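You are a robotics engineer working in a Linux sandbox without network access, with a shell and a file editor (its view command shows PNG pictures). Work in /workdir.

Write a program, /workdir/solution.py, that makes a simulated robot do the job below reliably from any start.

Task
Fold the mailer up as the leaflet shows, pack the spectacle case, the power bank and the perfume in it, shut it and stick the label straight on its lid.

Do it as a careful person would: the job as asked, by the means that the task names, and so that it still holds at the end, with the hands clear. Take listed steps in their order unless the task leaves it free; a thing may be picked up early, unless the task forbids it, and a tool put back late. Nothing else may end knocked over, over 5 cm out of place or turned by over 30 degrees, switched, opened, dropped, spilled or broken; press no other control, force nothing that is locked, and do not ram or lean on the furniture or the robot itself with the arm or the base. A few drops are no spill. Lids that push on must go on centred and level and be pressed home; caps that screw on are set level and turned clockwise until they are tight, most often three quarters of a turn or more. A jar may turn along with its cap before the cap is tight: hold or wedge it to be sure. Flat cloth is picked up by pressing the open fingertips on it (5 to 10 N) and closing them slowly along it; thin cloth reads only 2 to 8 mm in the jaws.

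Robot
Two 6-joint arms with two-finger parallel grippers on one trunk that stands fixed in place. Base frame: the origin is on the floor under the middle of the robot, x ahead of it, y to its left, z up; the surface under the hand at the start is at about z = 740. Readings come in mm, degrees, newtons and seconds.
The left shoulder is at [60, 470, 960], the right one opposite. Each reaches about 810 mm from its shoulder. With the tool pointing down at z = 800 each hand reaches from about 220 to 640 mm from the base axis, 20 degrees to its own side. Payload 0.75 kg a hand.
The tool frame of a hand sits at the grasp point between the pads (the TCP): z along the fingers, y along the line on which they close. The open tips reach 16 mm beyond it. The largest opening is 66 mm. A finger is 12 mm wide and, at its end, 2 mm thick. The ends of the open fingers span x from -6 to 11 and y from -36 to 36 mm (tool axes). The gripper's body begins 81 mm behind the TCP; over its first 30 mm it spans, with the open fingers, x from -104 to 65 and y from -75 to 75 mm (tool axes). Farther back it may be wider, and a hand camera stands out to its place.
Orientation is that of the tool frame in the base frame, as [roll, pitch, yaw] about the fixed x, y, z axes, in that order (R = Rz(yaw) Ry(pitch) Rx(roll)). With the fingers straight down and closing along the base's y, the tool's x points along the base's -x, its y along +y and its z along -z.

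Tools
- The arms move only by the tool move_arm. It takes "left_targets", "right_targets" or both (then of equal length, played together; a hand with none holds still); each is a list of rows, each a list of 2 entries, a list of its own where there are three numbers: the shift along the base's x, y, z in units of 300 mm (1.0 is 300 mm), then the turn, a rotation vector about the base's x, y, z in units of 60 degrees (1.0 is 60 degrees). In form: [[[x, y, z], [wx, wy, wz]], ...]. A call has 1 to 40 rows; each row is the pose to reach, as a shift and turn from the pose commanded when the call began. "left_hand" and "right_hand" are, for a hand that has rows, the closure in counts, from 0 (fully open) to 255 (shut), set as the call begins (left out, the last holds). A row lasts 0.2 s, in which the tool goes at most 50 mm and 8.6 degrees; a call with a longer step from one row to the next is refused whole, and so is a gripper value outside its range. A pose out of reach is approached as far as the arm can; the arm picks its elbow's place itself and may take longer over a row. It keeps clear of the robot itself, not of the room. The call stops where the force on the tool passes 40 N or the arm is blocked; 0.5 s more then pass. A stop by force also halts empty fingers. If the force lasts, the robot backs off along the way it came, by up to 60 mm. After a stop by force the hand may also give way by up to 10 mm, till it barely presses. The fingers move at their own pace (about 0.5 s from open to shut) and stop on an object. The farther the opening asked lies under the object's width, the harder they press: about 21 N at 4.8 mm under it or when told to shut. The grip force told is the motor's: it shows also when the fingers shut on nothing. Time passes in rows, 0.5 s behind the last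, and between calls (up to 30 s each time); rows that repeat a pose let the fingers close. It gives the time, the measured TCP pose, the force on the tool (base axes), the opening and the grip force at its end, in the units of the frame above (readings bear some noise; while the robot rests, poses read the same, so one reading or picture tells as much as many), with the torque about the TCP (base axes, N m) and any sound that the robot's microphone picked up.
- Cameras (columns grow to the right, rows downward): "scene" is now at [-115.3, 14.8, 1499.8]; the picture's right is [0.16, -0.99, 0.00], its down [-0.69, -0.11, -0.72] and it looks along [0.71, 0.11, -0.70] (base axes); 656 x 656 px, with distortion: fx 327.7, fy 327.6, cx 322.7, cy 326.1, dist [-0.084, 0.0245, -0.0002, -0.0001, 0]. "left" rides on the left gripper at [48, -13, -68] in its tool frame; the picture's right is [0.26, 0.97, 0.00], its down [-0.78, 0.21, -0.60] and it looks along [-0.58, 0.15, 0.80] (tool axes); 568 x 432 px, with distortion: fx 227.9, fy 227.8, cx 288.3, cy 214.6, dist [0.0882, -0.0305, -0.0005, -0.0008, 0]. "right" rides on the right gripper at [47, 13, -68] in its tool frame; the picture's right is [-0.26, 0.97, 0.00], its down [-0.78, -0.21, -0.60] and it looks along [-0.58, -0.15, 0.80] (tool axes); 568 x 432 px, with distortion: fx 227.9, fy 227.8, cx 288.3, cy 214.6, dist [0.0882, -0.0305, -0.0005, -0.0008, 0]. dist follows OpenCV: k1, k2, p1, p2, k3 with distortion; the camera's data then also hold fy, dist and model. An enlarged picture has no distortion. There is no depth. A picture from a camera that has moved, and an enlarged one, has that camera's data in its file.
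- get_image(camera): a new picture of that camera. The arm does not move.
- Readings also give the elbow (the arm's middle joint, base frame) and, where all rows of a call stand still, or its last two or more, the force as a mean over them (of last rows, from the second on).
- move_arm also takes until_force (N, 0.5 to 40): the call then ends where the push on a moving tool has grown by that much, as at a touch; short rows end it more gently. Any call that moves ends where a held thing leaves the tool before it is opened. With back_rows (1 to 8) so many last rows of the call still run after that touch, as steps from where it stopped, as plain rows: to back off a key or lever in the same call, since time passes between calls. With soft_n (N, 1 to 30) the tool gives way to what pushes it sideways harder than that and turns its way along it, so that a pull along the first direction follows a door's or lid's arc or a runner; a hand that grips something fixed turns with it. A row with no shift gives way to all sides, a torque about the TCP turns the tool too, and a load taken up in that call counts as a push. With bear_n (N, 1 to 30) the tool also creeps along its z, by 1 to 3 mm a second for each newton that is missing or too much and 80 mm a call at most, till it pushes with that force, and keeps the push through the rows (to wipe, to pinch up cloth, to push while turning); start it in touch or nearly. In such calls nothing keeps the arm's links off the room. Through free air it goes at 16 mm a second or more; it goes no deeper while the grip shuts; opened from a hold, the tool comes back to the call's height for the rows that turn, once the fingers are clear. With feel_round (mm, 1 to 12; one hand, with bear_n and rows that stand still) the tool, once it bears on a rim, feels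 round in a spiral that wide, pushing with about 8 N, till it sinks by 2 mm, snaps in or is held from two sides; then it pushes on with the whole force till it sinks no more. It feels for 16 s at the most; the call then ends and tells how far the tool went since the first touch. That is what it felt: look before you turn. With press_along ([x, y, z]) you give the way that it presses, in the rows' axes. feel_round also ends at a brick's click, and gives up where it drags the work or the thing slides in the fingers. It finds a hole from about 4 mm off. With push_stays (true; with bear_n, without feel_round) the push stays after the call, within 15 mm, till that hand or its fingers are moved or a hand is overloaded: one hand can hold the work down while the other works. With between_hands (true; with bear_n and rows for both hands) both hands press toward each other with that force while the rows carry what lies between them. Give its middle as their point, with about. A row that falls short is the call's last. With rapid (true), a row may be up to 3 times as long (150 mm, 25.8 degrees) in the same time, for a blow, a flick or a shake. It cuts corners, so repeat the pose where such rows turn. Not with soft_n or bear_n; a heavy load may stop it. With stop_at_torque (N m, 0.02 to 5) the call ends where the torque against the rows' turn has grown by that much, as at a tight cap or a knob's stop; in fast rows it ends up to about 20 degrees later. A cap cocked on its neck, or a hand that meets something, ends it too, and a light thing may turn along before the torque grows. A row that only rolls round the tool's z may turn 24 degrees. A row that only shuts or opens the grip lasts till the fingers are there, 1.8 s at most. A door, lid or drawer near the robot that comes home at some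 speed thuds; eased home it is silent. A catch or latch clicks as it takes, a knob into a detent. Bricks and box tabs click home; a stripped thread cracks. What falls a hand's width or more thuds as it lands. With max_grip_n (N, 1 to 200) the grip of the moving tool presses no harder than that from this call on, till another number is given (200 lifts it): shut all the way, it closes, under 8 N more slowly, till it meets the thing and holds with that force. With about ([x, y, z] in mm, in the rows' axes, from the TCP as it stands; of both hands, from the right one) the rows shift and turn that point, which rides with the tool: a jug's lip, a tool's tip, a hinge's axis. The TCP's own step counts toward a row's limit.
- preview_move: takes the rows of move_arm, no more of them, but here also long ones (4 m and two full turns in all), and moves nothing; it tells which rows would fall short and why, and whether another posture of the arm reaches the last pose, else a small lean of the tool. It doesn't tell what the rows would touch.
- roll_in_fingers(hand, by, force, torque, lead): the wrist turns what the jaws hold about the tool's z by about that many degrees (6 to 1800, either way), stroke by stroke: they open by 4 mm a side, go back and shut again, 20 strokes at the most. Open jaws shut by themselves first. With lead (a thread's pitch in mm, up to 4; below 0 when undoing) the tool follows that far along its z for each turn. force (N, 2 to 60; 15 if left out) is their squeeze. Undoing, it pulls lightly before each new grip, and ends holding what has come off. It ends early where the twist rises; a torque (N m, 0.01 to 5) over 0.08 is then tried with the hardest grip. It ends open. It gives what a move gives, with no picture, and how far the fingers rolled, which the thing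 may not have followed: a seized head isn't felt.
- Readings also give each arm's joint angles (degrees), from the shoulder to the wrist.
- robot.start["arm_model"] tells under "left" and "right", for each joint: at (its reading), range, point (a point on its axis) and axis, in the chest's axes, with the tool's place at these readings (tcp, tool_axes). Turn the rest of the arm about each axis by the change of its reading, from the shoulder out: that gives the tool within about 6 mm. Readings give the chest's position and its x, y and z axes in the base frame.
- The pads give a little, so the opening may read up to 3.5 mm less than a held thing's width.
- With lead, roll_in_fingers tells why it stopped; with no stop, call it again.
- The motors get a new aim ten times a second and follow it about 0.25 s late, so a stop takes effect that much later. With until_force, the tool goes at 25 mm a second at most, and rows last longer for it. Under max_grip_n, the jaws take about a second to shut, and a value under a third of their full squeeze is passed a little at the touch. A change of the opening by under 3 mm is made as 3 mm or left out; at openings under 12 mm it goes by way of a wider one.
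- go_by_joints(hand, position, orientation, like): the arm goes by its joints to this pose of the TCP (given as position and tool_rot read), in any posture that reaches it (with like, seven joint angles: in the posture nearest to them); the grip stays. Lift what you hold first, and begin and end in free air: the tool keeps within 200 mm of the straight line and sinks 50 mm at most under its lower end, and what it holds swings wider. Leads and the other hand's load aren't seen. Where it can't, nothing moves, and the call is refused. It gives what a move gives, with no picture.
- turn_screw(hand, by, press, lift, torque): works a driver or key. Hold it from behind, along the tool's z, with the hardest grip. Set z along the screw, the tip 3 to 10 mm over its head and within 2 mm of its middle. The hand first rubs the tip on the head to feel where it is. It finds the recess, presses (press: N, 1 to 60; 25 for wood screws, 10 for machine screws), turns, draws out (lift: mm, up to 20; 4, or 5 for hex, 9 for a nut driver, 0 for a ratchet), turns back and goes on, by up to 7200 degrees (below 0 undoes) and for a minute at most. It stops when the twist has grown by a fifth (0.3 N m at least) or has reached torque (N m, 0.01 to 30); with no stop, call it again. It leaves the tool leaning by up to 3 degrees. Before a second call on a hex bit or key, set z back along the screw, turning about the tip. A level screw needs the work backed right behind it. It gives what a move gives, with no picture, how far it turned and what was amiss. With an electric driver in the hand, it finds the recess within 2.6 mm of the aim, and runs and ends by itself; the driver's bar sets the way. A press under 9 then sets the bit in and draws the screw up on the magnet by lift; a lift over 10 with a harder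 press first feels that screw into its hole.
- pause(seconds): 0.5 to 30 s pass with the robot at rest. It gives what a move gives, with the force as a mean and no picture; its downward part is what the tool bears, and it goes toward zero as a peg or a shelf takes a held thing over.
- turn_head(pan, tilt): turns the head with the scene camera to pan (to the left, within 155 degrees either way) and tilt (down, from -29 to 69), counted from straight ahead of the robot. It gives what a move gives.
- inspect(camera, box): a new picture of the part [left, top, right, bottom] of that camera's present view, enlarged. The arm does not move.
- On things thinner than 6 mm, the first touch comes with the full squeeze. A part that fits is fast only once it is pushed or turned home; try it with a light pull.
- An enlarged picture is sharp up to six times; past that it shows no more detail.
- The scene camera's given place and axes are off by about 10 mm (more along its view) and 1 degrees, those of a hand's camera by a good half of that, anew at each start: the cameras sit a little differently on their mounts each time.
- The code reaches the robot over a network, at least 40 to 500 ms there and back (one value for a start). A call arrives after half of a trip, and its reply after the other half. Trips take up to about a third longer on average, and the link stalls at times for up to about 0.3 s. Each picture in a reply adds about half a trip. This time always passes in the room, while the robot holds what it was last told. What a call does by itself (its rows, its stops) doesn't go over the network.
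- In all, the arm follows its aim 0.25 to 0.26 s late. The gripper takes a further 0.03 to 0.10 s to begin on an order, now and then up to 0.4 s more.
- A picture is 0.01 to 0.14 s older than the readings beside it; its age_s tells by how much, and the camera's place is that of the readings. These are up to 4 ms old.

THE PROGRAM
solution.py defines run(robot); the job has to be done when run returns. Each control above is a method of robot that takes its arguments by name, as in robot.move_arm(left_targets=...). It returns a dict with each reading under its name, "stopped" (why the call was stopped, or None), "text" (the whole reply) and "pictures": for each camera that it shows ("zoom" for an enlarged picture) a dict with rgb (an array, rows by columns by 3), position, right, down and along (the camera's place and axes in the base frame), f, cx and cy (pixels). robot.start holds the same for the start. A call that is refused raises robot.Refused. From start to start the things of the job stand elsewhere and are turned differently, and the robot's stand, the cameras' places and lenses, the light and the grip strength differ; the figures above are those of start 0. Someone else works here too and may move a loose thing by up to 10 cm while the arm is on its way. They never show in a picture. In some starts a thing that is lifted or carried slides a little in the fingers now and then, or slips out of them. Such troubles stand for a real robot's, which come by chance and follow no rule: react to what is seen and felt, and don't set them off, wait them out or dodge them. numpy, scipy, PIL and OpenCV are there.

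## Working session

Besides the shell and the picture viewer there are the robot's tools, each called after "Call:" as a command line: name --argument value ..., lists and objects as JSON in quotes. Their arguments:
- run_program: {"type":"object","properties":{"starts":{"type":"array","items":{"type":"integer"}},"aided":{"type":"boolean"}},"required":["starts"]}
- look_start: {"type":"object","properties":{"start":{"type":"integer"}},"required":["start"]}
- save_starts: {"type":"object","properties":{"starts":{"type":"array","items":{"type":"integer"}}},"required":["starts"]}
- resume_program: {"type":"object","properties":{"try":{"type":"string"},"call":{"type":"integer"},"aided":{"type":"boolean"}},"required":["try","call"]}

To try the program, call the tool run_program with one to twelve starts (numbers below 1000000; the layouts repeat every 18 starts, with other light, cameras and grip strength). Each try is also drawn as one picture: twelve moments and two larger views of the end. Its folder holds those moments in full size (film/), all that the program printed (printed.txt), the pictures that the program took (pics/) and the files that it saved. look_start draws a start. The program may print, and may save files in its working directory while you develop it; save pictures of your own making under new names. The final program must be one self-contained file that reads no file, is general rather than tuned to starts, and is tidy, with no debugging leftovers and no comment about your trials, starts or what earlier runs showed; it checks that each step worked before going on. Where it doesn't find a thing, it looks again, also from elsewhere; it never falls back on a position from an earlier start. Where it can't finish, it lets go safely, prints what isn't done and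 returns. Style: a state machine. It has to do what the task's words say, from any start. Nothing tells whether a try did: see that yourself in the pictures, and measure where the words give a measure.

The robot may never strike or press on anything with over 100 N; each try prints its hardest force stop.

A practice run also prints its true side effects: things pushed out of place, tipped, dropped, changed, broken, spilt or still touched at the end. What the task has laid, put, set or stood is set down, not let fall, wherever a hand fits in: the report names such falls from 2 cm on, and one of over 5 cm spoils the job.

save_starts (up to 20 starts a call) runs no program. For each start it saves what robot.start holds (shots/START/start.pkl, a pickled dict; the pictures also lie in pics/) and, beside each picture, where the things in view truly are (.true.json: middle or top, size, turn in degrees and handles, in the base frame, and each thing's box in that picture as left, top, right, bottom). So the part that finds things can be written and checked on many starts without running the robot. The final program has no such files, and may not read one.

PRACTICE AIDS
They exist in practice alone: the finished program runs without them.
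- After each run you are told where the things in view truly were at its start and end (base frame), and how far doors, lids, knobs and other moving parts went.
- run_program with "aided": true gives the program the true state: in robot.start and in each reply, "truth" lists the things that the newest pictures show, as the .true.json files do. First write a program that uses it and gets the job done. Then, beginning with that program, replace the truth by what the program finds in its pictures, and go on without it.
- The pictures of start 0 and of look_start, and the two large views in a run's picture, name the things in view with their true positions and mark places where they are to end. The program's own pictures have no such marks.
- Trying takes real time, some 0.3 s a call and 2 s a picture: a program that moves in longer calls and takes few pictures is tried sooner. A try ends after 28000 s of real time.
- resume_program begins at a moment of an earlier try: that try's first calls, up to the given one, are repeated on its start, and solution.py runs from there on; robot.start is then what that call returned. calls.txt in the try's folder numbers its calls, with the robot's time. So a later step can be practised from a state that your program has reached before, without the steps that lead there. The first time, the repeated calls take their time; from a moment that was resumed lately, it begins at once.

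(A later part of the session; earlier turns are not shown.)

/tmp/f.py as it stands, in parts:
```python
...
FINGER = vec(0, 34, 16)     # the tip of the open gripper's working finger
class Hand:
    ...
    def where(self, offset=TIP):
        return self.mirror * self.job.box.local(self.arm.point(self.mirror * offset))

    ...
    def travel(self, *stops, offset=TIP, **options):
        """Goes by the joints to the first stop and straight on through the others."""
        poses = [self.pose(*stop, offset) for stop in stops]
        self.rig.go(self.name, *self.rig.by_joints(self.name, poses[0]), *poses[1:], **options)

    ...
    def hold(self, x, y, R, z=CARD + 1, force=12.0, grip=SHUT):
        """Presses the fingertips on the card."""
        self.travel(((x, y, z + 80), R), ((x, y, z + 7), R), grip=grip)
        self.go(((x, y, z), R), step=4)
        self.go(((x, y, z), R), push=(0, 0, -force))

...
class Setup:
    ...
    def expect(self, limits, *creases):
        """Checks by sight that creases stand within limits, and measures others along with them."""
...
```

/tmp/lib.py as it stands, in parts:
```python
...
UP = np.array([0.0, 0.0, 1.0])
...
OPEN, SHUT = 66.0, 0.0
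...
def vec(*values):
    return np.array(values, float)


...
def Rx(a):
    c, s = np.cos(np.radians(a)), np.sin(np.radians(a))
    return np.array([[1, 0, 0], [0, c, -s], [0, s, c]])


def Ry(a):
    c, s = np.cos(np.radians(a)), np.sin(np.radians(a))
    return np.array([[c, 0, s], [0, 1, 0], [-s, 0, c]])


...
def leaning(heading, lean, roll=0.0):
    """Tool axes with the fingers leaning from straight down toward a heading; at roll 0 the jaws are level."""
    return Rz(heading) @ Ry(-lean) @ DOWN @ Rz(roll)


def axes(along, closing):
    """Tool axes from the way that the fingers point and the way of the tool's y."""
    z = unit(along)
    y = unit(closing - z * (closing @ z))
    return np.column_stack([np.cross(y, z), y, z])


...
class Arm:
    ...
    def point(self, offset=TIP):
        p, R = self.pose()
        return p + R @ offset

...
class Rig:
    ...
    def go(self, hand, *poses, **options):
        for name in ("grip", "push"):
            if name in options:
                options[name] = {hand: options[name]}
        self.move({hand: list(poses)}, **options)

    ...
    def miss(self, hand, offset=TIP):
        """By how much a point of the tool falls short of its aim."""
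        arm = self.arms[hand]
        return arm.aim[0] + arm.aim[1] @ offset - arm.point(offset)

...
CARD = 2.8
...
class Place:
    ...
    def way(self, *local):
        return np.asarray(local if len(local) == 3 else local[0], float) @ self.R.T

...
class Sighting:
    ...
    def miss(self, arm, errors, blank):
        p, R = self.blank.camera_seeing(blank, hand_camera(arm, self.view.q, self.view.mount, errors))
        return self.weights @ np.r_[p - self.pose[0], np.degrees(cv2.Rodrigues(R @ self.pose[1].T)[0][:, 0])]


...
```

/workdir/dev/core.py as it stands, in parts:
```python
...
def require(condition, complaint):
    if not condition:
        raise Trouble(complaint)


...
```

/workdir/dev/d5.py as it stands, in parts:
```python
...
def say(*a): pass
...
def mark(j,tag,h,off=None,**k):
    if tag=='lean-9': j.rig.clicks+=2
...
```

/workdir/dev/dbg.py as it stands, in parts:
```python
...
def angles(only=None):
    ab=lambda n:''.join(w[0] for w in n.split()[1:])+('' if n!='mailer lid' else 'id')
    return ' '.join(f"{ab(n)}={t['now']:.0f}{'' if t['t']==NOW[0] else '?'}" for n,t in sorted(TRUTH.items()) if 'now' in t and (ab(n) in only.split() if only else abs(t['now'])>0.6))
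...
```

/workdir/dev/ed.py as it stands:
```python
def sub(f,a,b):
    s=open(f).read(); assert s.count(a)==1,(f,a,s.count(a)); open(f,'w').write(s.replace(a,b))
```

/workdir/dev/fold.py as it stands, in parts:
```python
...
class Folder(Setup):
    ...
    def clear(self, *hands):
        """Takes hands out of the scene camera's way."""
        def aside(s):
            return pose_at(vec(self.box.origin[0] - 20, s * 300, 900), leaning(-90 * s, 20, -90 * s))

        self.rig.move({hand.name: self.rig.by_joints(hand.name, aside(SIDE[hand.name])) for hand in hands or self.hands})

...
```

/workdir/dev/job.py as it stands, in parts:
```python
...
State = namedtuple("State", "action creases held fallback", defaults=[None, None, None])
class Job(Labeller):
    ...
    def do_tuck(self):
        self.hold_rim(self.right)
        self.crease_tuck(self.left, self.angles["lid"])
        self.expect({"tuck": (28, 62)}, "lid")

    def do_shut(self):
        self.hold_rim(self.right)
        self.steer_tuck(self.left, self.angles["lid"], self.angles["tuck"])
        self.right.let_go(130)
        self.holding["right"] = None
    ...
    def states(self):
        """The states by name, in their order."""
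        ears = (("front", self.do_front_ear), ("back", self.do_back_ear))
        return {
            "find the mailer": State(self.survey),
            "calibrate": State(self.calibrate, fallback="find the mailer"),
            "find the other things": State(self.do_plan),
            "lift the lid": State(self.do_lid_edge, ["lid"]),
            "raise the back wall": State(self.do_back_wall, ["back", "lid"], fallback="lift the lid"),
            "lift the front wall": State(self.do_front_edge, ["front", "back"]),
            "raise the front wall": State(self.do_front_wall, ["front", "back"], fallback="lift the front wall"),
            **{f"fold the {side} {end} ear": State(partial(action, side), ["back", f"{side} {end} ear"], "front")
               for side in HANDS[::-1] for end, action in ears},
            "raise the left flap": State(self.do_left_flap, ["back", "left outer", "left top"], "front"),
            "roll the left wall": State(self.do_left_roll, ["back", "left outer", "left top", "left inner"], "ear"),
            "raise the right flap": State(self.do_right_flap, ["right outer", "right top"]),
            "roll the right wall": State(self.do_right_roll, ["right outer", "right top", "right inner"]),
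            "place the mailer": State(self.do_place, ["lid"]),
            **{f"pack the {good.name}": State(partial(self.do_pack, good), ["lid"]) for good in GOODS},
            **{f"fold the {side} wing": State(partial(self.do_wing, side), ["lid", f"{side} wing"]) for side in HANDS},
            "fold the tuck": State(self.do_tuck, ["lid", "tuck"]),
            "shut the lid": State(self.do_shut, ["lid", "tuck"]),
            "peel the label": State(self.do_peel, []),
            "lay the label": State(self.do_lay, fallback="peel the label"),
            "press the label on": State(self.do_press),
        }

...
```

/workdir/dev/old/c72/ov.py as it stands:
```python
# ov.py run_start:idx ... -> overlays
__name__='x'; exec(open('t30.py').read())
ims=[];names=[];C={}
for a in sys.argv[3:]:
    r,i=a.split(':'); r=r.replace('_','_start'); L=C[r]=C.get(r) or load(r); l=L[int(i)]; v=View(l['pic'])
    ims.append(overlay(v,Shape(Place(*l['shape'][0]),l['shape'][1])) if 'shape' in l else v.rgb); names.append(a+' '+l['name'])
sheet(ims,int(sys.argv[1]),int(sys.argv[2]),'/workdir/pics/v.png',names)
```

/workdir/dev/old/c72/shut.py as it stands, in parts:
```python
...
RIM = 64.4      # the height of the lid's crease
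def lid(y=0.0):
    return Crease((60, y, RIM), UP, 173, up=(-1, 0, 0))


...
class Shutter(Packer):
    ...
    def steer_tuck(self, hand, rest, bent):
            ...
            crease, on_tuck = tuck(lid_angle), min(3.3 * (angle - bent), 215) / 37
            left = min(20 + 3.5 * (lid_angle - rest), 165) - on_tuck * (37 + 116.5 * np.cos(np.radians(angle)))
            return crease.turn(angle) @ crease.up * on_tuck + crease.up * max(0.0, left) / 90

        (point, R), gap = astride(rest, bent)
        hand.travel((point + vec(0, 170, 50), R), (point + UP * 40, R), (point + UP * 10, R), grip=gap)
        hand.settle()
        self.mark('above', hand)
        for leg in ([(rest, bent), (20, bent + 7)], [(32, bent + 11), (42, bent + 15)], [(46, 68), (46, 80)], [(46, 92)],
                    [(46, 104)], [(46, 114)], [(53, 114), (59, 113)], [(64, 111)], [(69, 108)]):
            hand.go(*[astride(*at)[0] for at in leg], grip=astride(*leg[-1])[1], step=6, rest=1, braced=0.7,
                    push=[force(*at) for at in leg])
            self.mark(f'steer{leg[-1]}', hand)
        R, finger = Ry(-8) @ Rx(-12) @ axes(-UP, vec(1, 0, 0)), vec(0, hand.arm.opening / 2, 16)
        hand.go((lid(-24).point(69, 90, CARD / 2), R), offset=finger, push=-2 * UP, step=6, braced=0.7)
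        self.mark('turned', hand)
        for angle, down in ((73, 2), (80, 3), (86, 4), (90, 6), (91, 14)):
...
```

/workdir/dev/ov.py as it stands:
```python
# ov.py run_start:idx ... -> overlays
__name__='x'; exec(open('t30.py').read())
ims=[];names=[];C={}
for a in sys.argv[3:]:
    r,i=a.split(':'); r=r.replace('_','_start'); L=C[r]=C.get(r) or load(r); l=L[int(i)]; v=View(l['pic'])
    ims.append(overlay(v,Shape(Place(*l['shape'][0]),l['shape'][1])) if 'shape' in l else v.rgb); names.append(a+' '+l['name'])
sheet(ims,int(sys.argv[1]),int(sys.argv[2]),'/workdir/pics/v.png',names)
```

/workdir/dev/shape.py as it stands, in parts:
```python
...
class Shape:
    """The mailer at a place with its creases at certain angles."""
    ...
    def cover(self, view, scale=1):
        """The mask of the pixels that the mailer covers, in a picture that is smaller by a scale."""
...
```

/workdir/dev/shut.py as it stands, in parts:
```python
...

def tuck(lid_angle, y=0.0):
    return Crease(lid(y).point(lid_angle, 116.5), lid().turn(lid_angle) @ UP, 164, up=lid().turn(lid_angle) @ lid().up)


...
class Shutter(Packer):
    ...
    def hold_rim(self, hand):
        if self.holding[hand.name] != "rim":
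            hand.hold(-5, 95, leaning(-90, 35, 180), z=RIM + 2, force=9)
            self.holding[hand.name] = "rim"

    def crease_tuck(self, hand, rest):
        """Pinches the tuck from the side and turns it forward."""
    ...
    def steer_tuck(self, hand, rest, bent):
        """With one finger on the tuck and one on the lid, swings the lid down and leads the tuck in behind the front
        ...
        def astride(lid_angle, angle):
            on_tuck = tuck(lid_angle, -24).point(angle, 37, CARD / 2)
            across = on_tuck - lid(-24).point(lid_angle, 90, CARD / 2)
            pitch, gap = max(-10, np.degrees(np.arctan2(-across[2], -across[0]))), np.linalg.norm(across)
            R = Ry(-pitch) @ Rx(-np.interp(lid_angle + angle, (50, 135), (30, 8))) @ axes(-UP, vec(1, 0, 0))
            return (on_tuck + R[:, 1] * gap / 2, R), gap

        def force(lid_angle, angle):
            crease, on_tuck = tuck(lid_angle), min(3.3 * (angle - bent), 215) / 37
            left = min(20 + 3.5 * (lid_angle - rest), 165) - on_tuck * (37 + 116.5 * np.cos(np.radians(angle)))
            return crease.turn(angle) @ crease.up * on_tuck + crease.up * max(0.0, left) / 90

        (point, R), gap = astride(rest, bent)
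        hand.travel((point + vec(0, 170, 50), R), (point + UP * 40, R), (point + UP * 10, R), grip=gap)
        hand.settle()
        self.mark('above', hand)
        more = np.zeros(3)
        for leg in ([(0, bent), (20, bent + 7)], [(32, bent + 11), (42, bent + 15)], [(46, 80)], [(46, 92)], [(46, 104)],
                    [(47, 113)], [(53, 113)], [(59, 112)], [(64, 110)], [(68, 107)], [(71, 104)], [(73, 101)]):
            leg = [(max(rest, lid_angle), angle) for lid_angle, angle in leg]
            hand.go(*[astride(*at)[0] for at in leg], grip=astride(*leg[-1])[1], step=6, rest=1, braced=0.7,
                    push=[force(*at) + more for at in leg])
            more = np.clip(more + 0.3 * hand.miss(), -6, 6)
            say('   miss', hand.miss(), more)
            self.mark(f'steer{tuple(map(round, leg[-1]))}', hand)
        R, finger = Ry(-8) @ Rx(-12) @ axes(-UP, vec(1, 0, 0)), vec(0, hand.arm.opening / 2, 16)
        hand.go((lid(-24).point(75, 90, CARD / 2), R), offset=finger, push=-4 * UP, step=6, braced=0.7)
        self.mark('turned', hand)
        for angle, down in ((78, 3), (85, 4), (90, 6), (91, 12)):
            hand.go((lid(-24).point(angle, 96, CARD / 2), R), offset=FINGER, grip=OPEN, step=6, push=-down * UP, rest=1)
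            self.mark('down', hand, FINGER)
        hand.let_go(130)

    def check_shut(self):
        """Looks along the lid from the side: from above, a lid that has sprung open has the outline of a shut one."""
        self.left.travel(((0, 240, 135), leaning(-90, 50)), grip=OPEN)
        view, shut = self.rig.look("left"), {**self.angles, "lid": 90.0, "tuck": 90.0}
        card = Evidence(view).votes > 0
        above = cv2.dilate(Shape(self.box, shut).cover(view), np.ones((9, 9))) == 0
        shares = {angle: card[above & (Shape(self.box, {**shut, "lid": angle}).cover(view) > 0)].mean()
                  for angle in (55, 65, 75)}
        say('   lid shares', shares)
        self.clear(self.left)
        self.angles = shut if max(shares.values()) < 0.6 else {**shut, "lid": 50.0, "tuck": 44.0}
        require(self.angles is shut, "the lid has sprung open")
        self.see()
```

```bash
cd /workdir/dev && cat dbg.py; sed 's/[a-z]*=[-0-9]*? //g' ../runs/102_start122/out.txt | grep -n -A60 "fold the tuck" | cut -c1-260
```

```text
# ---- development only
import pickle, base64, zlib, time
np.set_printoptions(precision=1,suppress=True,linewidth=200)
_out=open('out.txt','w'); LOG=[]; TRUTH={}; CALLS=[0]; NOW=[0]; JOB=[None]; RESUME=None
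def say(*a): print(*[round(float(x),1) if isinstance(x,(float,np.floating)) else x for x in a],file=_out,flush=True)
def note(r):
    NOW[0]=r.get('t',NOW[0])
    for x in (r.get('truth') or []): TRUTH[x['name']]=dict(x,t=NOW[0])
class Spy:
    def __init__(s,robot): s._r=robot; s.start=robot.start; s.Refused=robot.Refused
    def __getattr__(s,name):
        f=getattr(s._r,name)
        def g(**k):
            CALLS[0]+=1
            r=f(**k); note(r)
            if r.get('stopped') and 'as much as was asked' not in r['stopped']: say('   STOP',CALLS[0],r['stopped'][:160])
            if name=='move_arm':
                for line in r['text'].split('\n'):
                    if any(w in line for w in ('sound','click','short','thud','left the tool','itself')): say('   TEXT',CALLS[0],line[:200])
            return r
        return g
_look=Rig.look
def _logged(rig,camera,at=None,half=None,name=None):
    v=_look(rig,camera,at,half); j=JOB[0]
    LOG.append(dict(name=name or getattr(j,'state',''),cam=camera,call=CALLS[0],pic=dict(rgb=v.rgb,f=v.focal[0],fy=v.focal[1],cx=v.centre[0],cy=v.centre[1],dist=v.dist,position=v.pose[0],right=v.pose[1][:,0],down=v.pose[1][:,1],along=v.pose[1][:,2]),
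       told=v.told,mount=getattr(v,'mount',None),truth=dict(TRUTH),now=NOW[0],q={h:a.q for h,a in rig.arms.items()},pose={h:a.pose() for h,a in rig.arms.items()},gap={h:a.gap for h,a in rig.arms.items()},errors={h:a.errors.copy() for h,a in rig.arms.items()},
       box=None if j is None or j.box is None else (*j.box.origin[:2],j.box.angle)))
    return v
Rig.look=_logged
def snap(name,X=0,Y=0,Z=40,half=190):
    j=JOB[0]; return j.rig.look('scene',j.box.at(X,Y,Z),half,name=str(name))
def save(): pickle.dump(LOG,open('log.pkl','wb'))
def angles(only=None):
    ab=lambda n:''.join(w[0] for w in n.split()[1:])+('' if n!='mailer lid' else 'id')
    return ' '.join(f"{ab(n)}={t['now']:.0f}{'' if t['t']==NOW[0] else '?'}" for n,t in sorted(TRUTH.items()) if 'now' in t and (ab(n) in only.split() if only else abs(t['now'])>0.6))
def true_mailer():
    m=TRUTH['mailer']; return vec(m['centre'][0],m['centre'][1],m['yaw']+90)
def plain(x):
    if isinstance(x,View): return ('View',dict(x.__dict__,rgb=np.zeros(x.rgb.shape,np.uint8),light=None,brown=None,smooth=None))
    if type(x).__module__==Place.__module__ and hasattr(x,'__dict__'): return (type(x).__name__,{k:plain(v) for k,v in x.__dict__.items() if k not in('robot','reply')})
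    if isinstance(x,dict): return {k:plain(v) for k,v in x.items()}
    if isinstance(x,list): return [plain(v) for v in x]
    return x
def unplain(x):
    if isinstance(x,tuple) and len(x)==2 and isinstance(x[0],str) and isinstance(x[1],dict):
        o=object.__new__(globals()[x[0]]); o.__dict__.update({k:unplain(v) for k,v in x[1].items()}); return o
    if isinstance(x,dict): return {k:unplain(v) for k,v in x.items()}
    if isinstance(x,list): return [unplain(v) for v in x]
    return x
def checkpoint(name):
    j=JOB[0]; j.rig.take(j.robot.pause(seconds=0.5))
    d=plain({k:v for k,v in j.__dict__.items() if k not in('robot','arms','left','right','hands')})
    open(f'ck_{name}.txt','w').write(f"{CALLS[0]} "+base64.b64encode(zlib.compress(pickle.dumps((d,TRUTH)))).decode()); say('## checkpoint',name,CALLS[0],NOW[0])
def restore(j):
    if not RESUME: return False
    def far(r): return abs(max(x['t'] for x in pickle.loads(zlib.decompress(base64.b64decode(r.split()[1])))[1].values())-NOW[0])
    n,b=min(RESUME,key=far).split(); CALLS[0]=int(n); d,T=pickle.loads(zlib.decompress(base64.b64decode(b))); TRUTH.update(T); d=unplain(d)
    rig=d.pop('rig')
    for h in HANDS: j.arms[h].__dict__.update(rig.arms[h].__dict__)
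    j.rig.__dict__.update({k:v for k,v in rig.__dict__.items() if k!='arms'}); j.__dict__.update(d)
    return True
def guarded(f):
    def run(robot):
        note(robot.start); t=time.time()
        try: f(Spy(robot))
        except Trouble as e: say('TROUBLE',e)
        except Exception:
            import traceback; say(traceback.format_exc()); print('EXC',traceback.format_exc()[-300:])
        save(); say('real',round(time.time()-t),'robot',NOW[0],'calls',CALLS[0])
    return run
202:## 21 fold the tuck 824.2 lbe=90 lfe=90 liw=101 llw=91 low=90 lwt=78 lid=-2 rlw=92 tf=-1
203-   rolled 87 l [ 27.   64.3 180.8] F [-1.5 -0.7 -0.1] g 2.0 llw=91 lwt=78 lid=3 rbe=90 rfe=90 riw=99 rlw=92 row=90 rwt=81 tf=90 [360.  56.   0.] t 0
204-   see 88 [367.6  56.8  -0.6] [ 7.6  0.8 -0.6] 0.000 lid=2/-0 tuck=46/46? tilt 0
205-## checkpoint 22 553 852.4
206-## 22 shut the lid 852.4 bw=90 fw=90 llw=91 rbe=90 rfe=90 riw=99 rlw=92 row=90 rwt=81 tf=46?
207-   above l [ 60.4 -24.3 218.4] F [-4.3  2.5 -0.8] g 59.6
208-   miss [-2.7 -1.2 -4.8] [-0.8 -0.4 -1.5]
209-   steer(20, 53) 89 l [ 16.7 -22.8 186.1] F [ 5.8 -5.1  1. ] g 59.4 fw=90 llw=91 lid=16 rbe=90 rfe=90 riw=99 rlw=92 row=90 rwt=81 tf=58 [360.  56.   0.] t 0
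210-   miss [ 1.  -0.  -2.6] [-0.5 -0.4 -2.2]
211-   steer(42, 61) 90 l [-27.5 -24.  142. ] F [-0.5 -0.4  4. ] g 56.6 fw=90 llw=91 lid=40 rbe=90 rfe=90 riw=99 rlw=92 row=90 rwt=81 tf=62 [360.  56.   0.] t 0
212-   miss [ 2.4  0.2 -1.1] [ 0.2 -0.3 -2.6]
213-   steer(46, 80) 91 l [-31.5 -24.2 127.4] F [ 0.5 -4.2  1.3] g 51.0 fw=90 llw=91 lid=48 rbe=90 rfe=90 riw=99 rlw=92 row=90 rwt=81 tf=74 [360.  56.   0.] t 0
214-   miss [ 1.8  0.4 -2.9] [ 0.8 -0.2 -3.4]
215-   steer(46, 92) 92 l [-28.5 -24.4 126.3] F [ 0.1 -5.1  2.8] g 47.3 fw=90 llw=91 lid=48 rbe=90 rfe=90 riw=99 rlw=92 row=90 rwt=81 tf=86 [360.  56.   0.] t 0
216-   miss [ 0.6  0.1 -2.5] [ 0.9 -0.2 -4.2]
217-   steer(46, 104) 93 l [-24.2 -24.1 123.5] F [-0.6 -6.2  2.7] g 42.6 fw=90 llw=91 lid=48 rbe=90 rfe=90 riw=99 rlw=92 row=90 rwt=81 tf=101 [360.  56.   0.] t 0
218-   miss [-3.5 -4.5 -0.8] [-0.1 -1.5 -4.4]
219-   steer(47, 113) 94 l [-18.5 -19.5 119. ] F [-1.6 -5.6  2.3] g 36.4 fw=90 llw=91 lid=47 rbe=90 rfe=90 riw=99 rlw=92 row=90 rwt=81 tf=119 [360.  56.   0.] t 0
220-   miss [-3.8 -5.2 -1. ] [-1.3 -3.1 -4.7]
221-   steer(53, 113) 95 l [-23.3 -18.8 110.3] F [-2.  -0.2  4.9] g 37.5 fw=90 llw=91 lid=51 rbe=90 rfe=90 riw=99 rlw=92 row=90 rwt=81 tf=120 [360.  56.   0.] t 0
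222-   miss [-2.8 -4.8 -0.9] [-2.1 -4.5 -5. ]
223-   steer(59, 112) 96 l [-28.9 -19.2 100.9] F [-1.1  1.4  5.2] g 37.8 fw=90 llw=91 lid=58 rbe=90 rfe=90 riw=99 rlw=92 row=90 rwt=81 tf=119 [360.  56.   0.] t 0
224-   miss [-2.3 -4.3 -0.9] [-2.8 -5.8 -5.3]
225-   steer(64, 110) 97 l [-32.8 -19.7  92.9] F [-1.   1.6  2.7] g 39.2 fw=90 llw=91 lid=63 rbe=90 rfe=90 riw=99 rlw=92 row=90 rwt=81 tf=116 [360.  56.   0.] t 0
226-   miss [ 3.3  0.  -2.6] [-1.8 -5.8 -6. ]
227-   steer(68, 107) 98 l [-41.1 -24.   88. ] F [-0.3  0.9  2.2] g 40.3 fw=90 llw=91 lid=67 rbe=90 rfe=90 riw=99 rlw=92 row=90 rwt=81 tf=105 [360.  57.   0.] t 0
228-   miss [ 2.6  0.4 -2.4] [-1.  -5.7 -6. ]
229-   steer(71, 104) 99 l [-42.3 -24.4  82.8] F [0.2 0.7 3.9] g 40.9 fw=90 llw=91 lid=70 rbe=90 rfe=90 riw=99 rlw=92 row=90 rwt=81 tf=103 [360.  57.   0.] t 0
230-   miss [-0.9  0.  -5.2] [-1.3 -5.7 -6. ]
231-   steer(73, 101) 100 l [-40.2 -24.   82.2] F [-0.8 -0.2  8. ] g 43.1 fw=89 llw=91 lid=70 rbe=90 rfe=90 riw=99 rlw=92 row=90 rwt=81 tf=105 [360.  57.   0.] t 0
232-   turned l [-46.1 -22.2  88.8] F [-1.   2.   2.5] g 43.7
233-   down l [-28.1 -18.5  86.5] F [ 3.1 -2.6 -0.1] g 66.1
234-   down l [-31.6 -18.7  75.6] F [ 2.3 -1.1  4. ] g 66.1
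235-   down l [-33.4 -18.2  65.9] F [1.3 1.  9.6] g 65.8
236-   down l [-33.  -18.1  65.9] F [ 0.3  1.5 18.2] g 65.8
237-   lid shares {55: np.float64(0.0), 65: np.float64(0.0), 75: np.float64(0.0)}
238-   see 102 [367.1  57.6  -0.5] [ 7.1  0.6 -0.5] 0.000  tilt 0
239-END peel the label fw=89 lbe=90 lfe=90 liw=101 llw=91 low=90 lwt=78 lid=91 rwt=81 tf=88?
240-real 1661 robot 910.3 calls 595
```

```bash
cd /workdir/dev && sed 's/[a-z]*=[-0-9]*? //g' ../runs/102_start104/out.txt | grep -n -A90 "## 21" | sed 's/\(rbe\|rfe\|lbe\|lfe\|row\|low\|riw\|liw\)=[0-9]* //g' | cut -c1-200; for r in 092_start40 092_start41 092_start42 092_start45 092_start46 092_start52 093_start43 095_start49 099_start53 100_start16; do echo $r $(grep -h "fold the tuck" ../runs/$r/out.txt | cut -c1-40); done
```

```text
205:## 21 fold the tuck 874.5 llw=92 lwt=81 lid=-5 rlw=92 tf=-1
206-   rolled 89 l [ 36.7  65.8 180.9] F [-0.4  1.6  2. ] g 1.8 llw=92 lwt=81 rlw=92 rwt=80 tf=92 [367.  52.   0.] t 0
207-   see 90 [372.4  52.6  -0.8] [ 5.4  0.6 -0.6] 0.000 lid=-1/-3 tuck=49/47? tilt 0
208-## checkpoint 22 566 903.8
209-## 22 shut the lid 903.8 bw=89 fw=90 llw=92 lid=-3 rlw=92 rwt=80 tf=47?
210-   above l [ 65.5 -23.6 207. ] F [ 6.9 -4.3  1.1] g 58.9
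211-   miss [-1.  -2.6  1.2] [-0.3 -0.8  0.4]
212-   steer(20, 56) 91 l [ 13.9 -21.4 177.9] F [ 5.  -4.3  1.8] g 58.7 fw=90 llw=92 lid=19 rlw=92 rwt=80 tf=64 [367.  52.   0.] t 0
213-   miss [-0.1 -1.2 -2. ] [-0.3 -1.2 -0.2]
214-   steer(42, 64) 92 l [-26.4 -22.8 139.2] F [1.2 0.1 4.7] g 55.9 fw=90 llw=92 lid=41 rlw=94 rwt=80 tf=64 [367.  52.   0.] t 0
215-   miss [ 2.8 -0.9  0.8] [ 0.5 -1.4  0. ]
216-   steer(46, 80) 93 l [-32.  -23.1 125.6] F [ 0.2 -4.4  1.8] g 51.3 fw=90 llw=92 lid=50 rlw=95 rwt=80 tf=72 [367.  52.   0.] t 0
217-   miss [ 0.4 -1.1  0.2] [ 0.7 -1.7  0.1]
218-   steer(46, 92) 94 l [-27.1 -22.9 123.2] F [-1.  -4.2  2.1] g 47.6 fw=90 llw=92 lid=50 rlw=94 rwt=80 tf=88 [367.  52.   0.] t 0
219-   miss [-1.6 -1.1  0.6] [ 0.2 -2.1  0.2]
220-   steer(46, 104) 95 l [-22.  -22.9 120.4] F [-0.9 -3.3  2.7] g 43.0 fw=90 llw=92 lid=50 rlw=99 rwt=80 tf=106 [367.  52.   0.] t 0
221-   miss [-1.  -0.   0.2] [-0.1 -2.1  0.3]
222-   steer(47, 113) 96 l [-21.  -24.  117.9] F [-0.6 -4.4  1.3] g 38.4 fw=90 llw=92 lid=48 rlw=99 rwt=81 tf=115 [367.  52.   0.] t 0
223-   miss [-2.2 -0.6 -2.1] [-0.8 -2.3 -0.3]
224-   steer(53, 113) 97 l [-24.9 -23.4 111.5] F [-2.7 -1.2  3.8] g 38.4 fw=90 llw=92 lid=52 rlw=100 rwt=81 tf=115 [367.  52.   0.] t 0
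225-   miss [-1.1 -0.9  0.5] [-1.1 -2.5 -0.2]
226-   steer(59, 112) 98 l [-30.6 -23.1  99.5] F [-1.4 -0.7  4.4] g 38.9 fw=90 llw=92 lid=60 rlw=104 rwt=81 tf=113 [367.  52.   0.] t 0
227-   miss [-2.  -0.9 -2.6] [-1.8 -2.8 -1. ]
228-   steer(64, 110) 99 l [-33.1 -23.1  94.5] F [ 0.4 -1.6  2.6] g 38.6 fw=90 llw=92 lid=63 rlw=106 rwt=81 tf=113 [367.  52.   0.] t 0
229-   miss [-1.3 -1.5 -1.5] [-2.1 -3.3 -1.4]
230-   steer(68, 107) 100 l [-36.5 -22.5  86.9] F [-0.4 -1.6  3.7] g 39.8 fw=90 llw=92 lid=68 rlw=110 rwt=82 tf=110 [367.  52.   0.] t 0
231-   miss [-1.5 -1.6 -1.5] [-2.6 -3.8 -1.9]
232-   steer(71, 104) 101 l [-38.2 -22.4  81.8] F [ 0.  -0.1  3. ] g 40.7 fw=90 llw=92 lid=71 rlw=114 rwt=82 tf=107 [367.  52.   0.] t 0
233-   miss [-2.3 -1.2 -4.8] [-3.3 -4.1 -3.3]
234-   steer(73, 101) 102 l [-38.8 -22.8  81.7] F [-0.6  5.6  9.3] g 43.5 fw=89 llw=92 lid=70 rlw=114 rwt=82 tf=105 [367.  52.   0.] t 0
235-   turned l [-44.2 -23.9  90.1] F [-1.4  0.6  7.4] g 42.6
236-   down l [-18.8 -17.1  92.5] F [ 7.5 -4.   3.5] g 66.0
237-   down l [-18.7 -17.8  89.1] F [-3.   9.4 29.4] g 66.0
238-   STOP 598 stopped in row 3 (left hand): the force on the tool passed its limit at 40 N (the readings are from after the stop); the commanded pose is now the measured one
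239-TROUBLE shut the lid: stopped in row 3 (left hand): the force on the tool passed its limit at 40 N (the readings are from after the stop); the commanded pose is now the measured one
240-   trouble 103 l [-51.4 -19.6  84.2] F [-0.8  1.2  3.8] g 66.0 fw=89 llw=92 lid=76 rlw=122 rwt=95 tf=100 [367.  51.   0.] t 0
241-   see 104 [373.4  55.6   0.2] [ 5.4  0.6 -0.3] 0.000 lid=74/73 tuck=99/101 tilt 0
242-## checkpoint 23 613 962.6
243-## 23 shut the lid 962.6 llw=92 lwt=81 lid=73 rwt=95 tf=101
244-   above l [-42.3 -23.   83.5] F [ 0.7 -2.8 -0.2] g 43.9
245-   miss [ 3.   3.3 -7.1] [ 0.9  1.  -2.1]
246-   steer(74, 106) 105 l [-42.8 -27.3  82.6] F [-6.3  3.7 13.8] g 40.0 bw=90 fw=90 lid=84 rlw=92 rwt=95 tf=94 [369.  56.   1.] t 0
247-   miss [ 6.6  3.3 -7.2] [ 2.9  2.  -4.3]
248-   steer(74, 114) 106 l [-43.7 -27.3  82.8] F [-6.5  4.2 16.7] g 37.7 bw=89 fw=91 lid=85 rlw=92 rwt=95 tf=94 [369.  56.   1.] t 0
249-   miss [-6.5 -3.7 -2.6] [ 0.9  0.8 -5.1]
250-   steer(74, 80) 107 l [-41.2 -20.3  80.4] F [ 0.2 -0.9  0.2] g 50.6 fw=88 llw=92 lid=85 rlw=92 rwt=95 tf=93 [368.  57.   0.] t 0
251-   miss [-1.3 -6.3  7.5] [ 0.5 -1.  -2.8]
252-   steer(74, 92) 108 l [-42.9 -17.7  68.7] F [-0.2 -0.2  0.6] g 46.7 fw=90 llw=92 lid=85 rlw=92 rwt=95 tf=94 [368.  57.   0.] t 0
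253-   miss [4.7 0.8 4. ] [ 2.  -0.8 -1.6]
254-   steer(74, 104) 109 l [-45.1 -24.8  71.5] F [-2.4  0.2  1.2] g 42.1 fw=91 llw=92 lid=85 rlw=92 rwt=95 tf=94 [368.  57.   0.] t 0
255-   miss [4.3 0.7 3.5] [ 3.2 -0.6 -0.6]
256-   steer(74, 113) 110 l [-41.7 -24.7  72.1] F [-3.8  0.1  1.8] g 38.4 bw=90 fw=91 lid=85 rlw=92 rwt=95 tf=94 [375.  57.  -4.] t 0
257-   miss [4.1 0.3 3.5] [ 4.5 -0.5  0.5]
258-   steer(74, 113) 111 l [-41.6 -24.3  72. ] F [-4.5 -2.3 -1.9] g 38.4 bw=90 fw=91 lid=85 rlw=92 rwt=95 tf=94 [375.  57.  -4.] t 0
259-   miss [ 0.1 -1.3  1.4] [ 4.5 -0.9  0.9]
260-   steer(74, 112) 112 l [-37.9 -22.7  74.1] F [-6.3 -1.  -3.2] g 38.6 bw=89 fw=91 lid=85 rlw=92 rwt=95 tf=94 [380.  57.  -6.] t 0
261-   miss [-0.7  0.1  0.2] [ 4.3 -0.9  1. ]
262-   steer(74, 110) 113 l [-37.7 -24.1  75.3] F [-4.3  0.2 -2.8] g 38.6 bw=89 fw=91 lid=85 rlw=92 rwt=95 tf=94 [380.  57.  -6.] t 0
263-   miss [-3.   0.4 -0.6] [ 3.4 -0.8  0.8]
264-   steer(74, 107) 114 l [-36.4 -24.4  76.1] F [-3.1 -0.8 -4.1] g 42.1 bw=89 fw=91 lid=85 rlw=92 rwt=95 tf=94 [380.  57.  -7.] t 0
265-   miss [-4.5 -1.1 -0.2] [ 2.1 -1.1  0.7]
266-   steer(74, 104) 115 l [-35.8 -22.9  75.7] F [-2.1 -0.7 -4.9] g 41.9 bw=89 fw=91 lid=85 rlw=92 rwt=95 tf=94 [380.  57.  -7.] t 0
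267-   miss [-4.9  0.2 -1.8] [ 0.6 -1.   0.2]
268-   steer(74, 101) 116 l [-36.4 -24.2  77.4] F [ 0.3 -0.5 -2.1] g 41.6 bw=90 fw=91 lid=85 rlw=92 rwt=95 tf=94 [380.  57.  -7.] t 0
269-   turned l [-49.1 -21.9  81.1] F [-2.3  3.7  0.3] g 41.6
270-   down l [-34.8 -21.   80.8] F [ 2.4 -4.3 -1.3] g 65.5
271-   down l [-36.  -20.9  69.6] F [ 0.8 -0.5  3.5] g 65.8
272-   down l [-36.4 -20.6  65.2] F [-4.8  6.9 16.7] g 65.1
273-   down l [-36.2 -20.5  65.2] F [-5.6  8.2 26.4] g 65.1
274-   lid shares {55: np.float64(0.0), 65: np.float64(0.0), 75: np.float64(0.0)}
275-   see 118 [386.   56.1  -6.2] [ 6.  -0.9 -0.1] 0.000  tilt 0
276-END peel the label fw=90 llw=92 lwt=81 lid=92 tf=88
277-real 1850 robot 1023.8 calls 658
092_start40 ## 21 fold the tuck 915.0 bw=89? fw=89?
092_start41 ## 21 fold the tuck 765.1 bw=89? fw=89?
092_start42 ## 22 fold the tuck 949.3 bw=89? fw=90?
092_start45 ## 22 fold the tuck 915.4 bw=89? fw=89?
092_start46 ## 21 fold the tuck 869.8 bw=89? fw=89?
092_start52 ## 21 fold the tuck 988.1 bw=89? fw=89?
093_start43
095_start49
099_start53
100_start16
```

```bash
cd /workdir/dev && python3 ov.py 4 380 102_122:89 102_122:90 102_122:91 102_122:93 102_122:94 102_122:96 102_122:98 102_122:100; cat mk.sh
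```

```text
#!/bin/bash
# mk.sh files... ; CK="RUN_startN:ck RUN_startN:ck ..." embeds checkpoints
cd /workdir/dev; cat "$@" > ../solution.py
if [ -n "$CK" ]; then echo "RESUME=[" >> ../solution.py
for c in $CK; do f=/workdir/runs/${c%:*}/ck_${c#*:}.txt; echo "'$(cat $f)'," >> ../solution.py; echo "resume ${c%:*} call $(cut -d' ' -f1 $f)"; done; echo "]" >> ../solution.py; fi
python3 -m py_compile ../solution.py
```

View /workdir/pics/v.png

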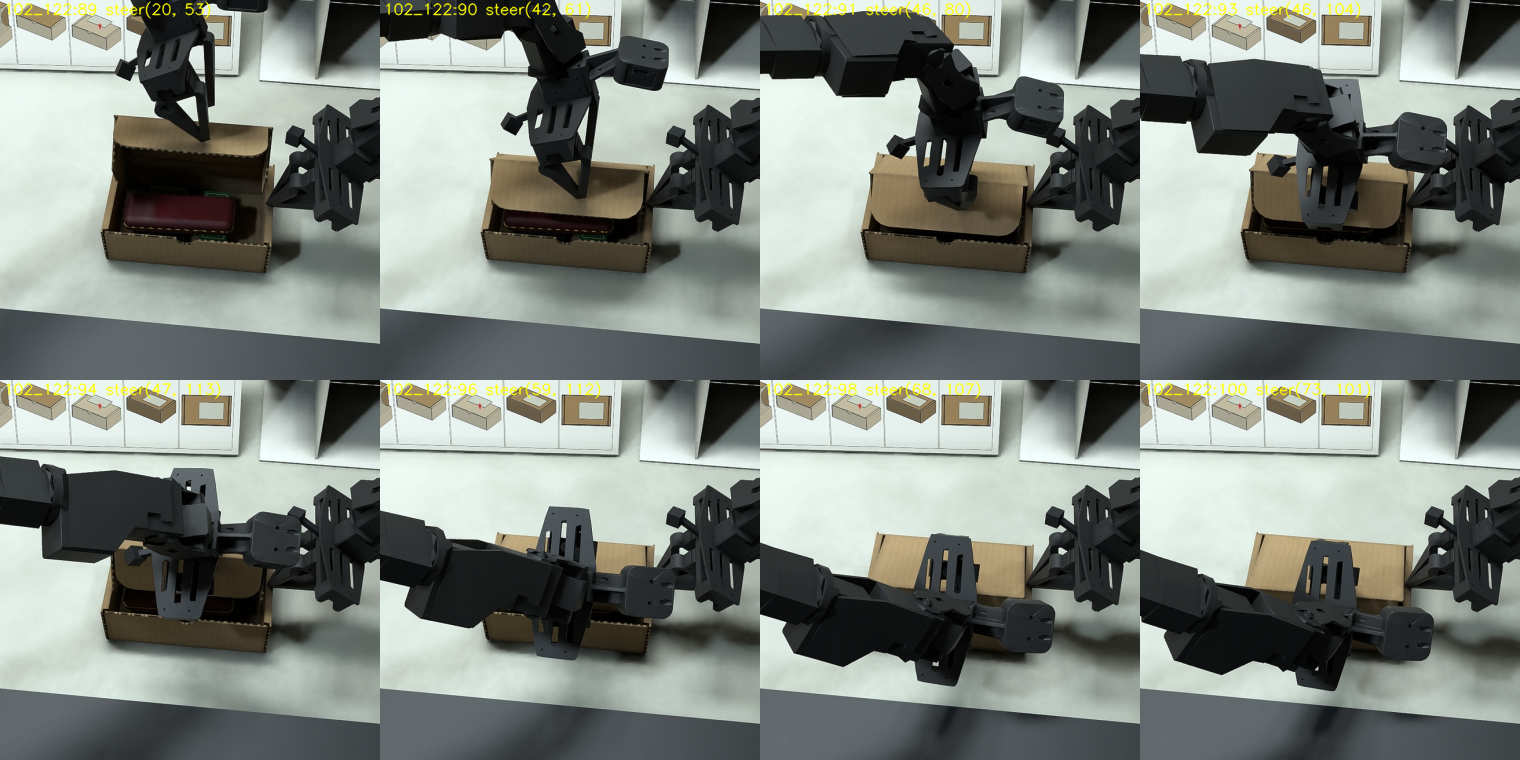

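```bash
cd /workdir/dev && grep -h "lid shares" ../runs/*/out.txt | sed 's/np.float64//g' | awk '{print}' | cut -c1-110 | sort | uniq -c | sort -rn | head -20; cat d5.py; grep -n "class Crease" -A40 fold.py core.py see.py model.py | head -80; grep -n "^def lid" -A4 *.py | head
```

```text
     30    lid shares {55: (0.0), 65: (0.0), 75: (0.0)}
# reach sweep: each state with the box displaced from its stand and with real calibration errors
exec(open('lib.py').read()); exec(open('dry.py').read())
def say(*a): pass
WORST={}
def mv(rig,paths,**k):
    _move(rig,paths,**k); rows=rig.last_rows
    for h in HANDS: rig.arms[h].q=rig.arms[h].aim_q; rig.arms[h].gap=rig.arms[h].opening; rig.arms[h].force=np.zeros(3)
    for h in paths:
        Q=np.array([r[h].q for r in rows]); f=sys._getframe(1)
        while f.f_code.co_name in('go','shift','grip','both','travel','rise','settle'): f=f.f_back
        for n,v in (('range',min((Q-JOINT_RANGE[:,0]).min(),(JOINT_RANGE[:,1]-Q).min())),('q5',np.abs(Q[:,4]).min()),('elbow',Q[:,2].min()-11)):
            if v<WORST.get(n,(1e9,))[0]: WORST[n]=(round(v),h[0],f.f_code.co_name,f.f_lineno)
Rig.move=mv
ERR=[]
for d in sorted(glob.glob('../runs/092_start*')):
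    import os
    if os.path.exists('errs.pkl'): ERR=pickle.load(open('errs.pkl','rb')); break
    ERR.append(pickle.load(open(d+'/log.pkl','rb'))[-1]['errors'])
pickle.dump(ERR,open('errs.pkl','wb'))
Job.see=lambda j,*n:None; Job.expect=lambda j,*a:None
def mark(j,tag,h,off=None,**k):
    if tag=='lean-9': j.rig.clicks+=2
Job.mark=mark; Job.check_shut=lambda j:(j.left.travel(((0, 240, 135), leaning(-90, 50)), grip=OPEN),j.clear(j.left)); DryRobot.Refused=KeyError
def attempt(place,f,err,**angles):
    j=dry_job(Job,*place); WORST.clear()
    for h,a in j.arms.items(): a.errors=err[h].copy(); a.aim=a.pose(a.aim_q)
    j.stands={k:Place(*place) for k in STANDS}; j.angles.update(angles)
    try: j.clear(); f(j)
    except Trouble as e:
        import traceback
        fr=[x for x in traceback.extract_tb(e.__traceback__) if x.name not in('go','shift','grip','both','travel','rise','settle','move','mv','rows_for','dry_rows','row_after','by_joints','require','<dictcomp>')][-1]
        return f'{str(e)[4]}:{fr.name}:{fr.lineno}'
def sweep(name,base,f,xs=(-25,0,25),ys=(-25,0,25),ts=(-6,6),errs=(0,3,6),**angles):
    bad=Counter(); n=0; w={}
    for dx in xs:
        for dy in ys:
            for dt in ts:
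                for e in errs:
                    r=attempt(vec(*base)+(dx,dy,dt),f,ERR[e],**angles); n+=1
                    if r: bad[(r,dx,dy)]+=1
                    elif dx==dy==0:
                        for k,v in WORST.items(): w[k]=min(w.get(k,v),v)
    print(name,base,n,'bad',sum(bad.values()),dict(bad),w,flush=True)
if len(sys.argv)>1: exec(sys.argv[1])
fold.py:14:class Crease:
fold.py-15-    """A point on a crease, with the way out along the unfolded panel, that panel's inner normal and the crease's length."""
fold.py-16-
fold.py-17-    def __init__(self, origin, out, length, up=UP):
fold.py-18-        self.origin, self.out, self.length, self.up = vec(*origin), vec(*out), length, vec(*up)
fold.py-19-
fold.py-20-    def turn(self, angle):
fold.py-21-        return rot(np.cross(self.out, self.up) * angle)
fold.py-22-
fold.py-23-    def point(self, angle, radius, behind=0.0):
fold.py-24-        """A point of the folded panel, or this far behind its middle plane."""
fold.py-25-        return self.origin + self.turn(angle) @ (self.out * radius - self.up * behind)
fold.py-26-
fold.py-27-    def carry(self, angle, point):
fold.py-28-        return self.origin + (point - self.origin) @ self.turn(angle).T
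fold.py-29-
fold.py-30-    def polar(self, point):
fold.py-31-        """The angle and the radius at which a point lies."""
fold.py-32-        out, up = (point - self.origin) @ self.out, (point - self.origin) @ self.up
fold.py-33-        return vec(np.degrees(np.arctan2(up, out)), np.hypot(out, up))
fold.py-34-
fold.py-35-    def force(self, angle, radius, inward=0.0):
fold.py-36-        """The force that folds the panel on, together with one toward the crease."""
fold.py-37-        return self.turn(angle) @ (self.up * self.length * (0.5 + angle / 140) / radius - self.out * inward)
fold.py-38-
fold.py-39-    def fork(self, lean, side=1):
fold.py-40-        """Tool axes for an open gripper whose working finger is the outer one; its tip leans toward the crease."""
fold.py-41-        return self.turn(-lean) @ axes(-self.up, self.out * side)
fold.py-42-
fold.py-43-
fold.py-44-def back(y):
fold.py-45-    return Crease((59, y, CARD / 2), (1, 0, 0), 190)
fold.py-46-
fold.py-47-
fold.py-48-def front(y):
fold.py-49-    return Crease((-59, y, CARD / 2), (-1, 0, 0), 190)
fold.py-50-
fold.py-51-
fold.py-52-def flank(x):
fold.py-53-    return Crease((x, 98, CARD / 2), (0, 1, 0), 120)
fold.py-54-
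fold.py:56:def lid(y=0.0):
fold.py-57-    return Crease((60, y, RIM), UP, 173, up=(-1, 0, 0))
fold.py-58-
fold.py-59-
fold.py-60-EAR_SEATED = 92.0               # the back wall's angle when its ears stand on the base
--
shut_v1.py:8:def lid(y=0.0):
shut_v1.py-9-    return Crease((60, y, RIM), UP, 173, up=(-1, 0, 0))
shut_v1.py-10-
shut_v1.py-11-
```

```bash
cd /workdir/dev && cp shut.py old/shut_103.py && cp job.py old/job_103.py && python3 - <<'E'
from ed import sub
sub('shut.py','''def tuck(lid_angle, y=0.0):''','''TUCK_SET = 46.0     # the angle that the tuck keeps once it has been creased


def tuck(lid_angle, y=0.0):''')
sub('shut.py','''        if self.holding[hand.name] != "rim":
            hand.hold(-5, 95, leaning(-90, 35, 180), z=RIM + 2, force=9)
            self.holding[hand.name] = "rim"
''','''        """Presses on the top of a side wall, clear of the wing's way."""
        if self.holding[hand.name] != "rim":
            hand.hold(-5, 95, leaning(-90, 45, ROLL), z=RIM + 2, force=9)
            say('   rim', hand.where())
            self.holding[hand.name] = "rim"
''')
sub('shut.py','''        (point, R), gap = astride(rest, bent)
        hand.travel((point + vec(0, 170, 50), R), (point + UP * 40, R), (point + UP * 10, R), grip=gap)
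''','''        (point, R), gap = astride(rest, bent - 14)
        hand.travel((point + vec(0, 170, 50), R), (point + UP * 40, R), (point, R), grip=gap)
''')
sub('shut.py','''        for leg in ([(0, bent), (20, bent + 7)], [(32''','''        for leg in ([(rest, bent), (20, bent + 7)], [(32''')
sub('shut.py','''            more = np.clip(more + 0.3 * hand.miss(), -6, 6)
            say('   miss', hand.miss(), more)
''','''            more = np.clip(more + vec(0.3, 0, 0.3) * hand.miss(), -6, 6)
            say('   miss', hand.miss(), more, 'rim', self.right.where())
''')
sub('shut.py','''        R, finger = Ry(-8) @ Rx(-12) @ axes(-UP, vec(1, 0, 0)), vec(0, hand.arm.opening / 2, 16)
        hand.go((lid(-24).point(75, 90, CARD / 2), R), offset=finger, push=-4 * UP, step=6, braced=0.7)
        self.mark('turned', hand)
        for angle, down in ((78, 3), (85, 4), (90, 6), (91, 12)):
            hand.go((lid(-24).point(angle, 96, CARD / 2), R), offset=FINGER, grip=OPEN, step=6, push=-down * UP, rest=1)
            self.mark('down', hand, FINGER)
''','''        hand.go((lid(-24).point(75, 90, CARD / 2), ON_LID), offset=vec(0, hand.arm.opening / 2, 16), push=-4 * UP, step=6,
                braced=0.7)
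        self.mark('turned', hand)

    def press_lid(self, hand):
        for angle, down in ((78, 3), (85, 4), (90, 6), (91, 12)):
            hand.go((lid(-24).point(angle, 96, CARD / 2), ON_LID), offset=FINGER, grip=OPEN, step=6, push=-down * UP, rest=1)
            self.mark('down', hand, FINGER)
''')
sub('shut.py','''been creased

''','''been creased
ON_LID = Ry(-8) @ Rx(-12) @ axes(-UP, vec(1, 0, 0))
ROLL = 90

''')
sub('shut.py','''        shares = {angle: card[above & (Shape(self.box, {**shut, "lid": angle}).cover(view) > 0)].mean()
                  for angle in (55, 65, 75)}
        say('   lid shares', shares)
        self.clear(self.left)
        self.angles = shut if max(shares.values()) < 0.6 else {**shut, "lid": 50.0, "tuck": 44.0}
        require(self.angles is shut, "the lid has sprung open")
''','''        share, angle = max((card[above & (Shape(self.box, {**shut, "lid": angle, "tuck": 170}).cover(view) > 0)].mean(), -angle)
                           for angle in range(10, 81, 10))
        say('   lid share', share, angle)
        self.clear(self.left)
        self.angles = shut if share < 0.4 else {**shut, "lid": -angle, "tuck": TUCK_SET}
        require(self.angles is shut, "the lid has sprung open")
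''')
sub('job.py','''        self.hold_rim(self.right)
        self.crease_tuck(self.left, self.angles["lid"])
        self.expect({"tuck": (28, 62)}, "lid")

    def do_shut(self):
        self.hold_rim(self.right)
        self.steer_tuck(self.left, self.angles["lid"], self.angles["tuck"])
''','''        if self.angles["tuck"] < 28:
            self.hold_rim(self.right)
            self.crease_tuck(self.left, self.angles["lid"])
            self.expect({"tuck": (28, 68)}, "lid")

    def do_shut(self):
        """Leads the tuck in, unless the lid hangs so low that it is in already, and presses the lid home."""
        self.hold_rim(self.right)
        if self.angles["lid"] < 62:
            self.steer_tuck(self.left, self.angles["lid"], min(self.angles["tuck"], TUCK_SET))
        else:
            self.left.travel((lid(-24).point(45, 96), ON_LID), offset=FINGER, grip=OPEN)
        self.press_lid(self.left)
''')
sub('job.py','''State(self.do_shut, ["lid", "tuck"]),''','''State(self.do_shut, ["lid", "tuck"], fallback="fold the tuck"),''')
E
cat lib.py | head -30
python3 d5.py "
for ROLL in (90,-90):
    sweep('rim %d'%ROLL,(364,55,0),lambda j:(j.hold_rim(j.right),j.right.let_go(130),j.clear()),ys=(-40,0,60),lid=-7,tuck=44)
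"
```

```text
exec(''.join(open('/workdir/dev/'+f).read() for f in 'core.py see.py model.py goods.py shape.py hand.py job0.py fold.py pack.py shut.py label.py job.py'.split()))
import pickle,glob,sys,time
from v import load,sheet
np.set_printoptions(precision=1,suppress=True,linewidth=200)
def say(*a): print(*a)
def view_of(l):
    v=View(l['pic'])
    if l.get('mount') is not None: v.hand,v.mount,v.gap=l['cam'],l['mount'],l['gap'][l['cam']]
    return v
def draw(v,*sets,im=None):
    im=v.rgb.copy() if im is None else im
    for P,c in zip(sets,((255,0,0),(0,255,0),(0,128,255),(255,255,0))):
        for u in np.asarray(P).reshape(-1,2):
            if np.isfinite(u).all() and np.abs(u).max()<5000: cv2.circle(im,(int(u[0]*16),int(u[1]*16)),12,c,-1,cv2.LINE_AA,4)
    return im
rim 90 (364, 55, 0) 54 bad 43 {('r:hold:981', -25, -40): 1, ('r:hold:981', -25, 0): 6, ('r:hold:981', -25, 60): 6, ('r:hold:981', 0, -40): 2, ('r:hold:981', 0, 0): 6, ('r:hold:981', 0, 60): 6, ('r:hold:981', 25, -40): 4, ('r:hold:981', 25, 0): 6, ('r:hold:981', 25, 60): 6} {}
rim -90 (364, 55, 0) 54 bad 0 {} {'range': (35, 'r', 'hold', 982), 'q5': (26, 'r', 'hold', 981), 'elbow': (88, 'r', 'hold', 981)}
```

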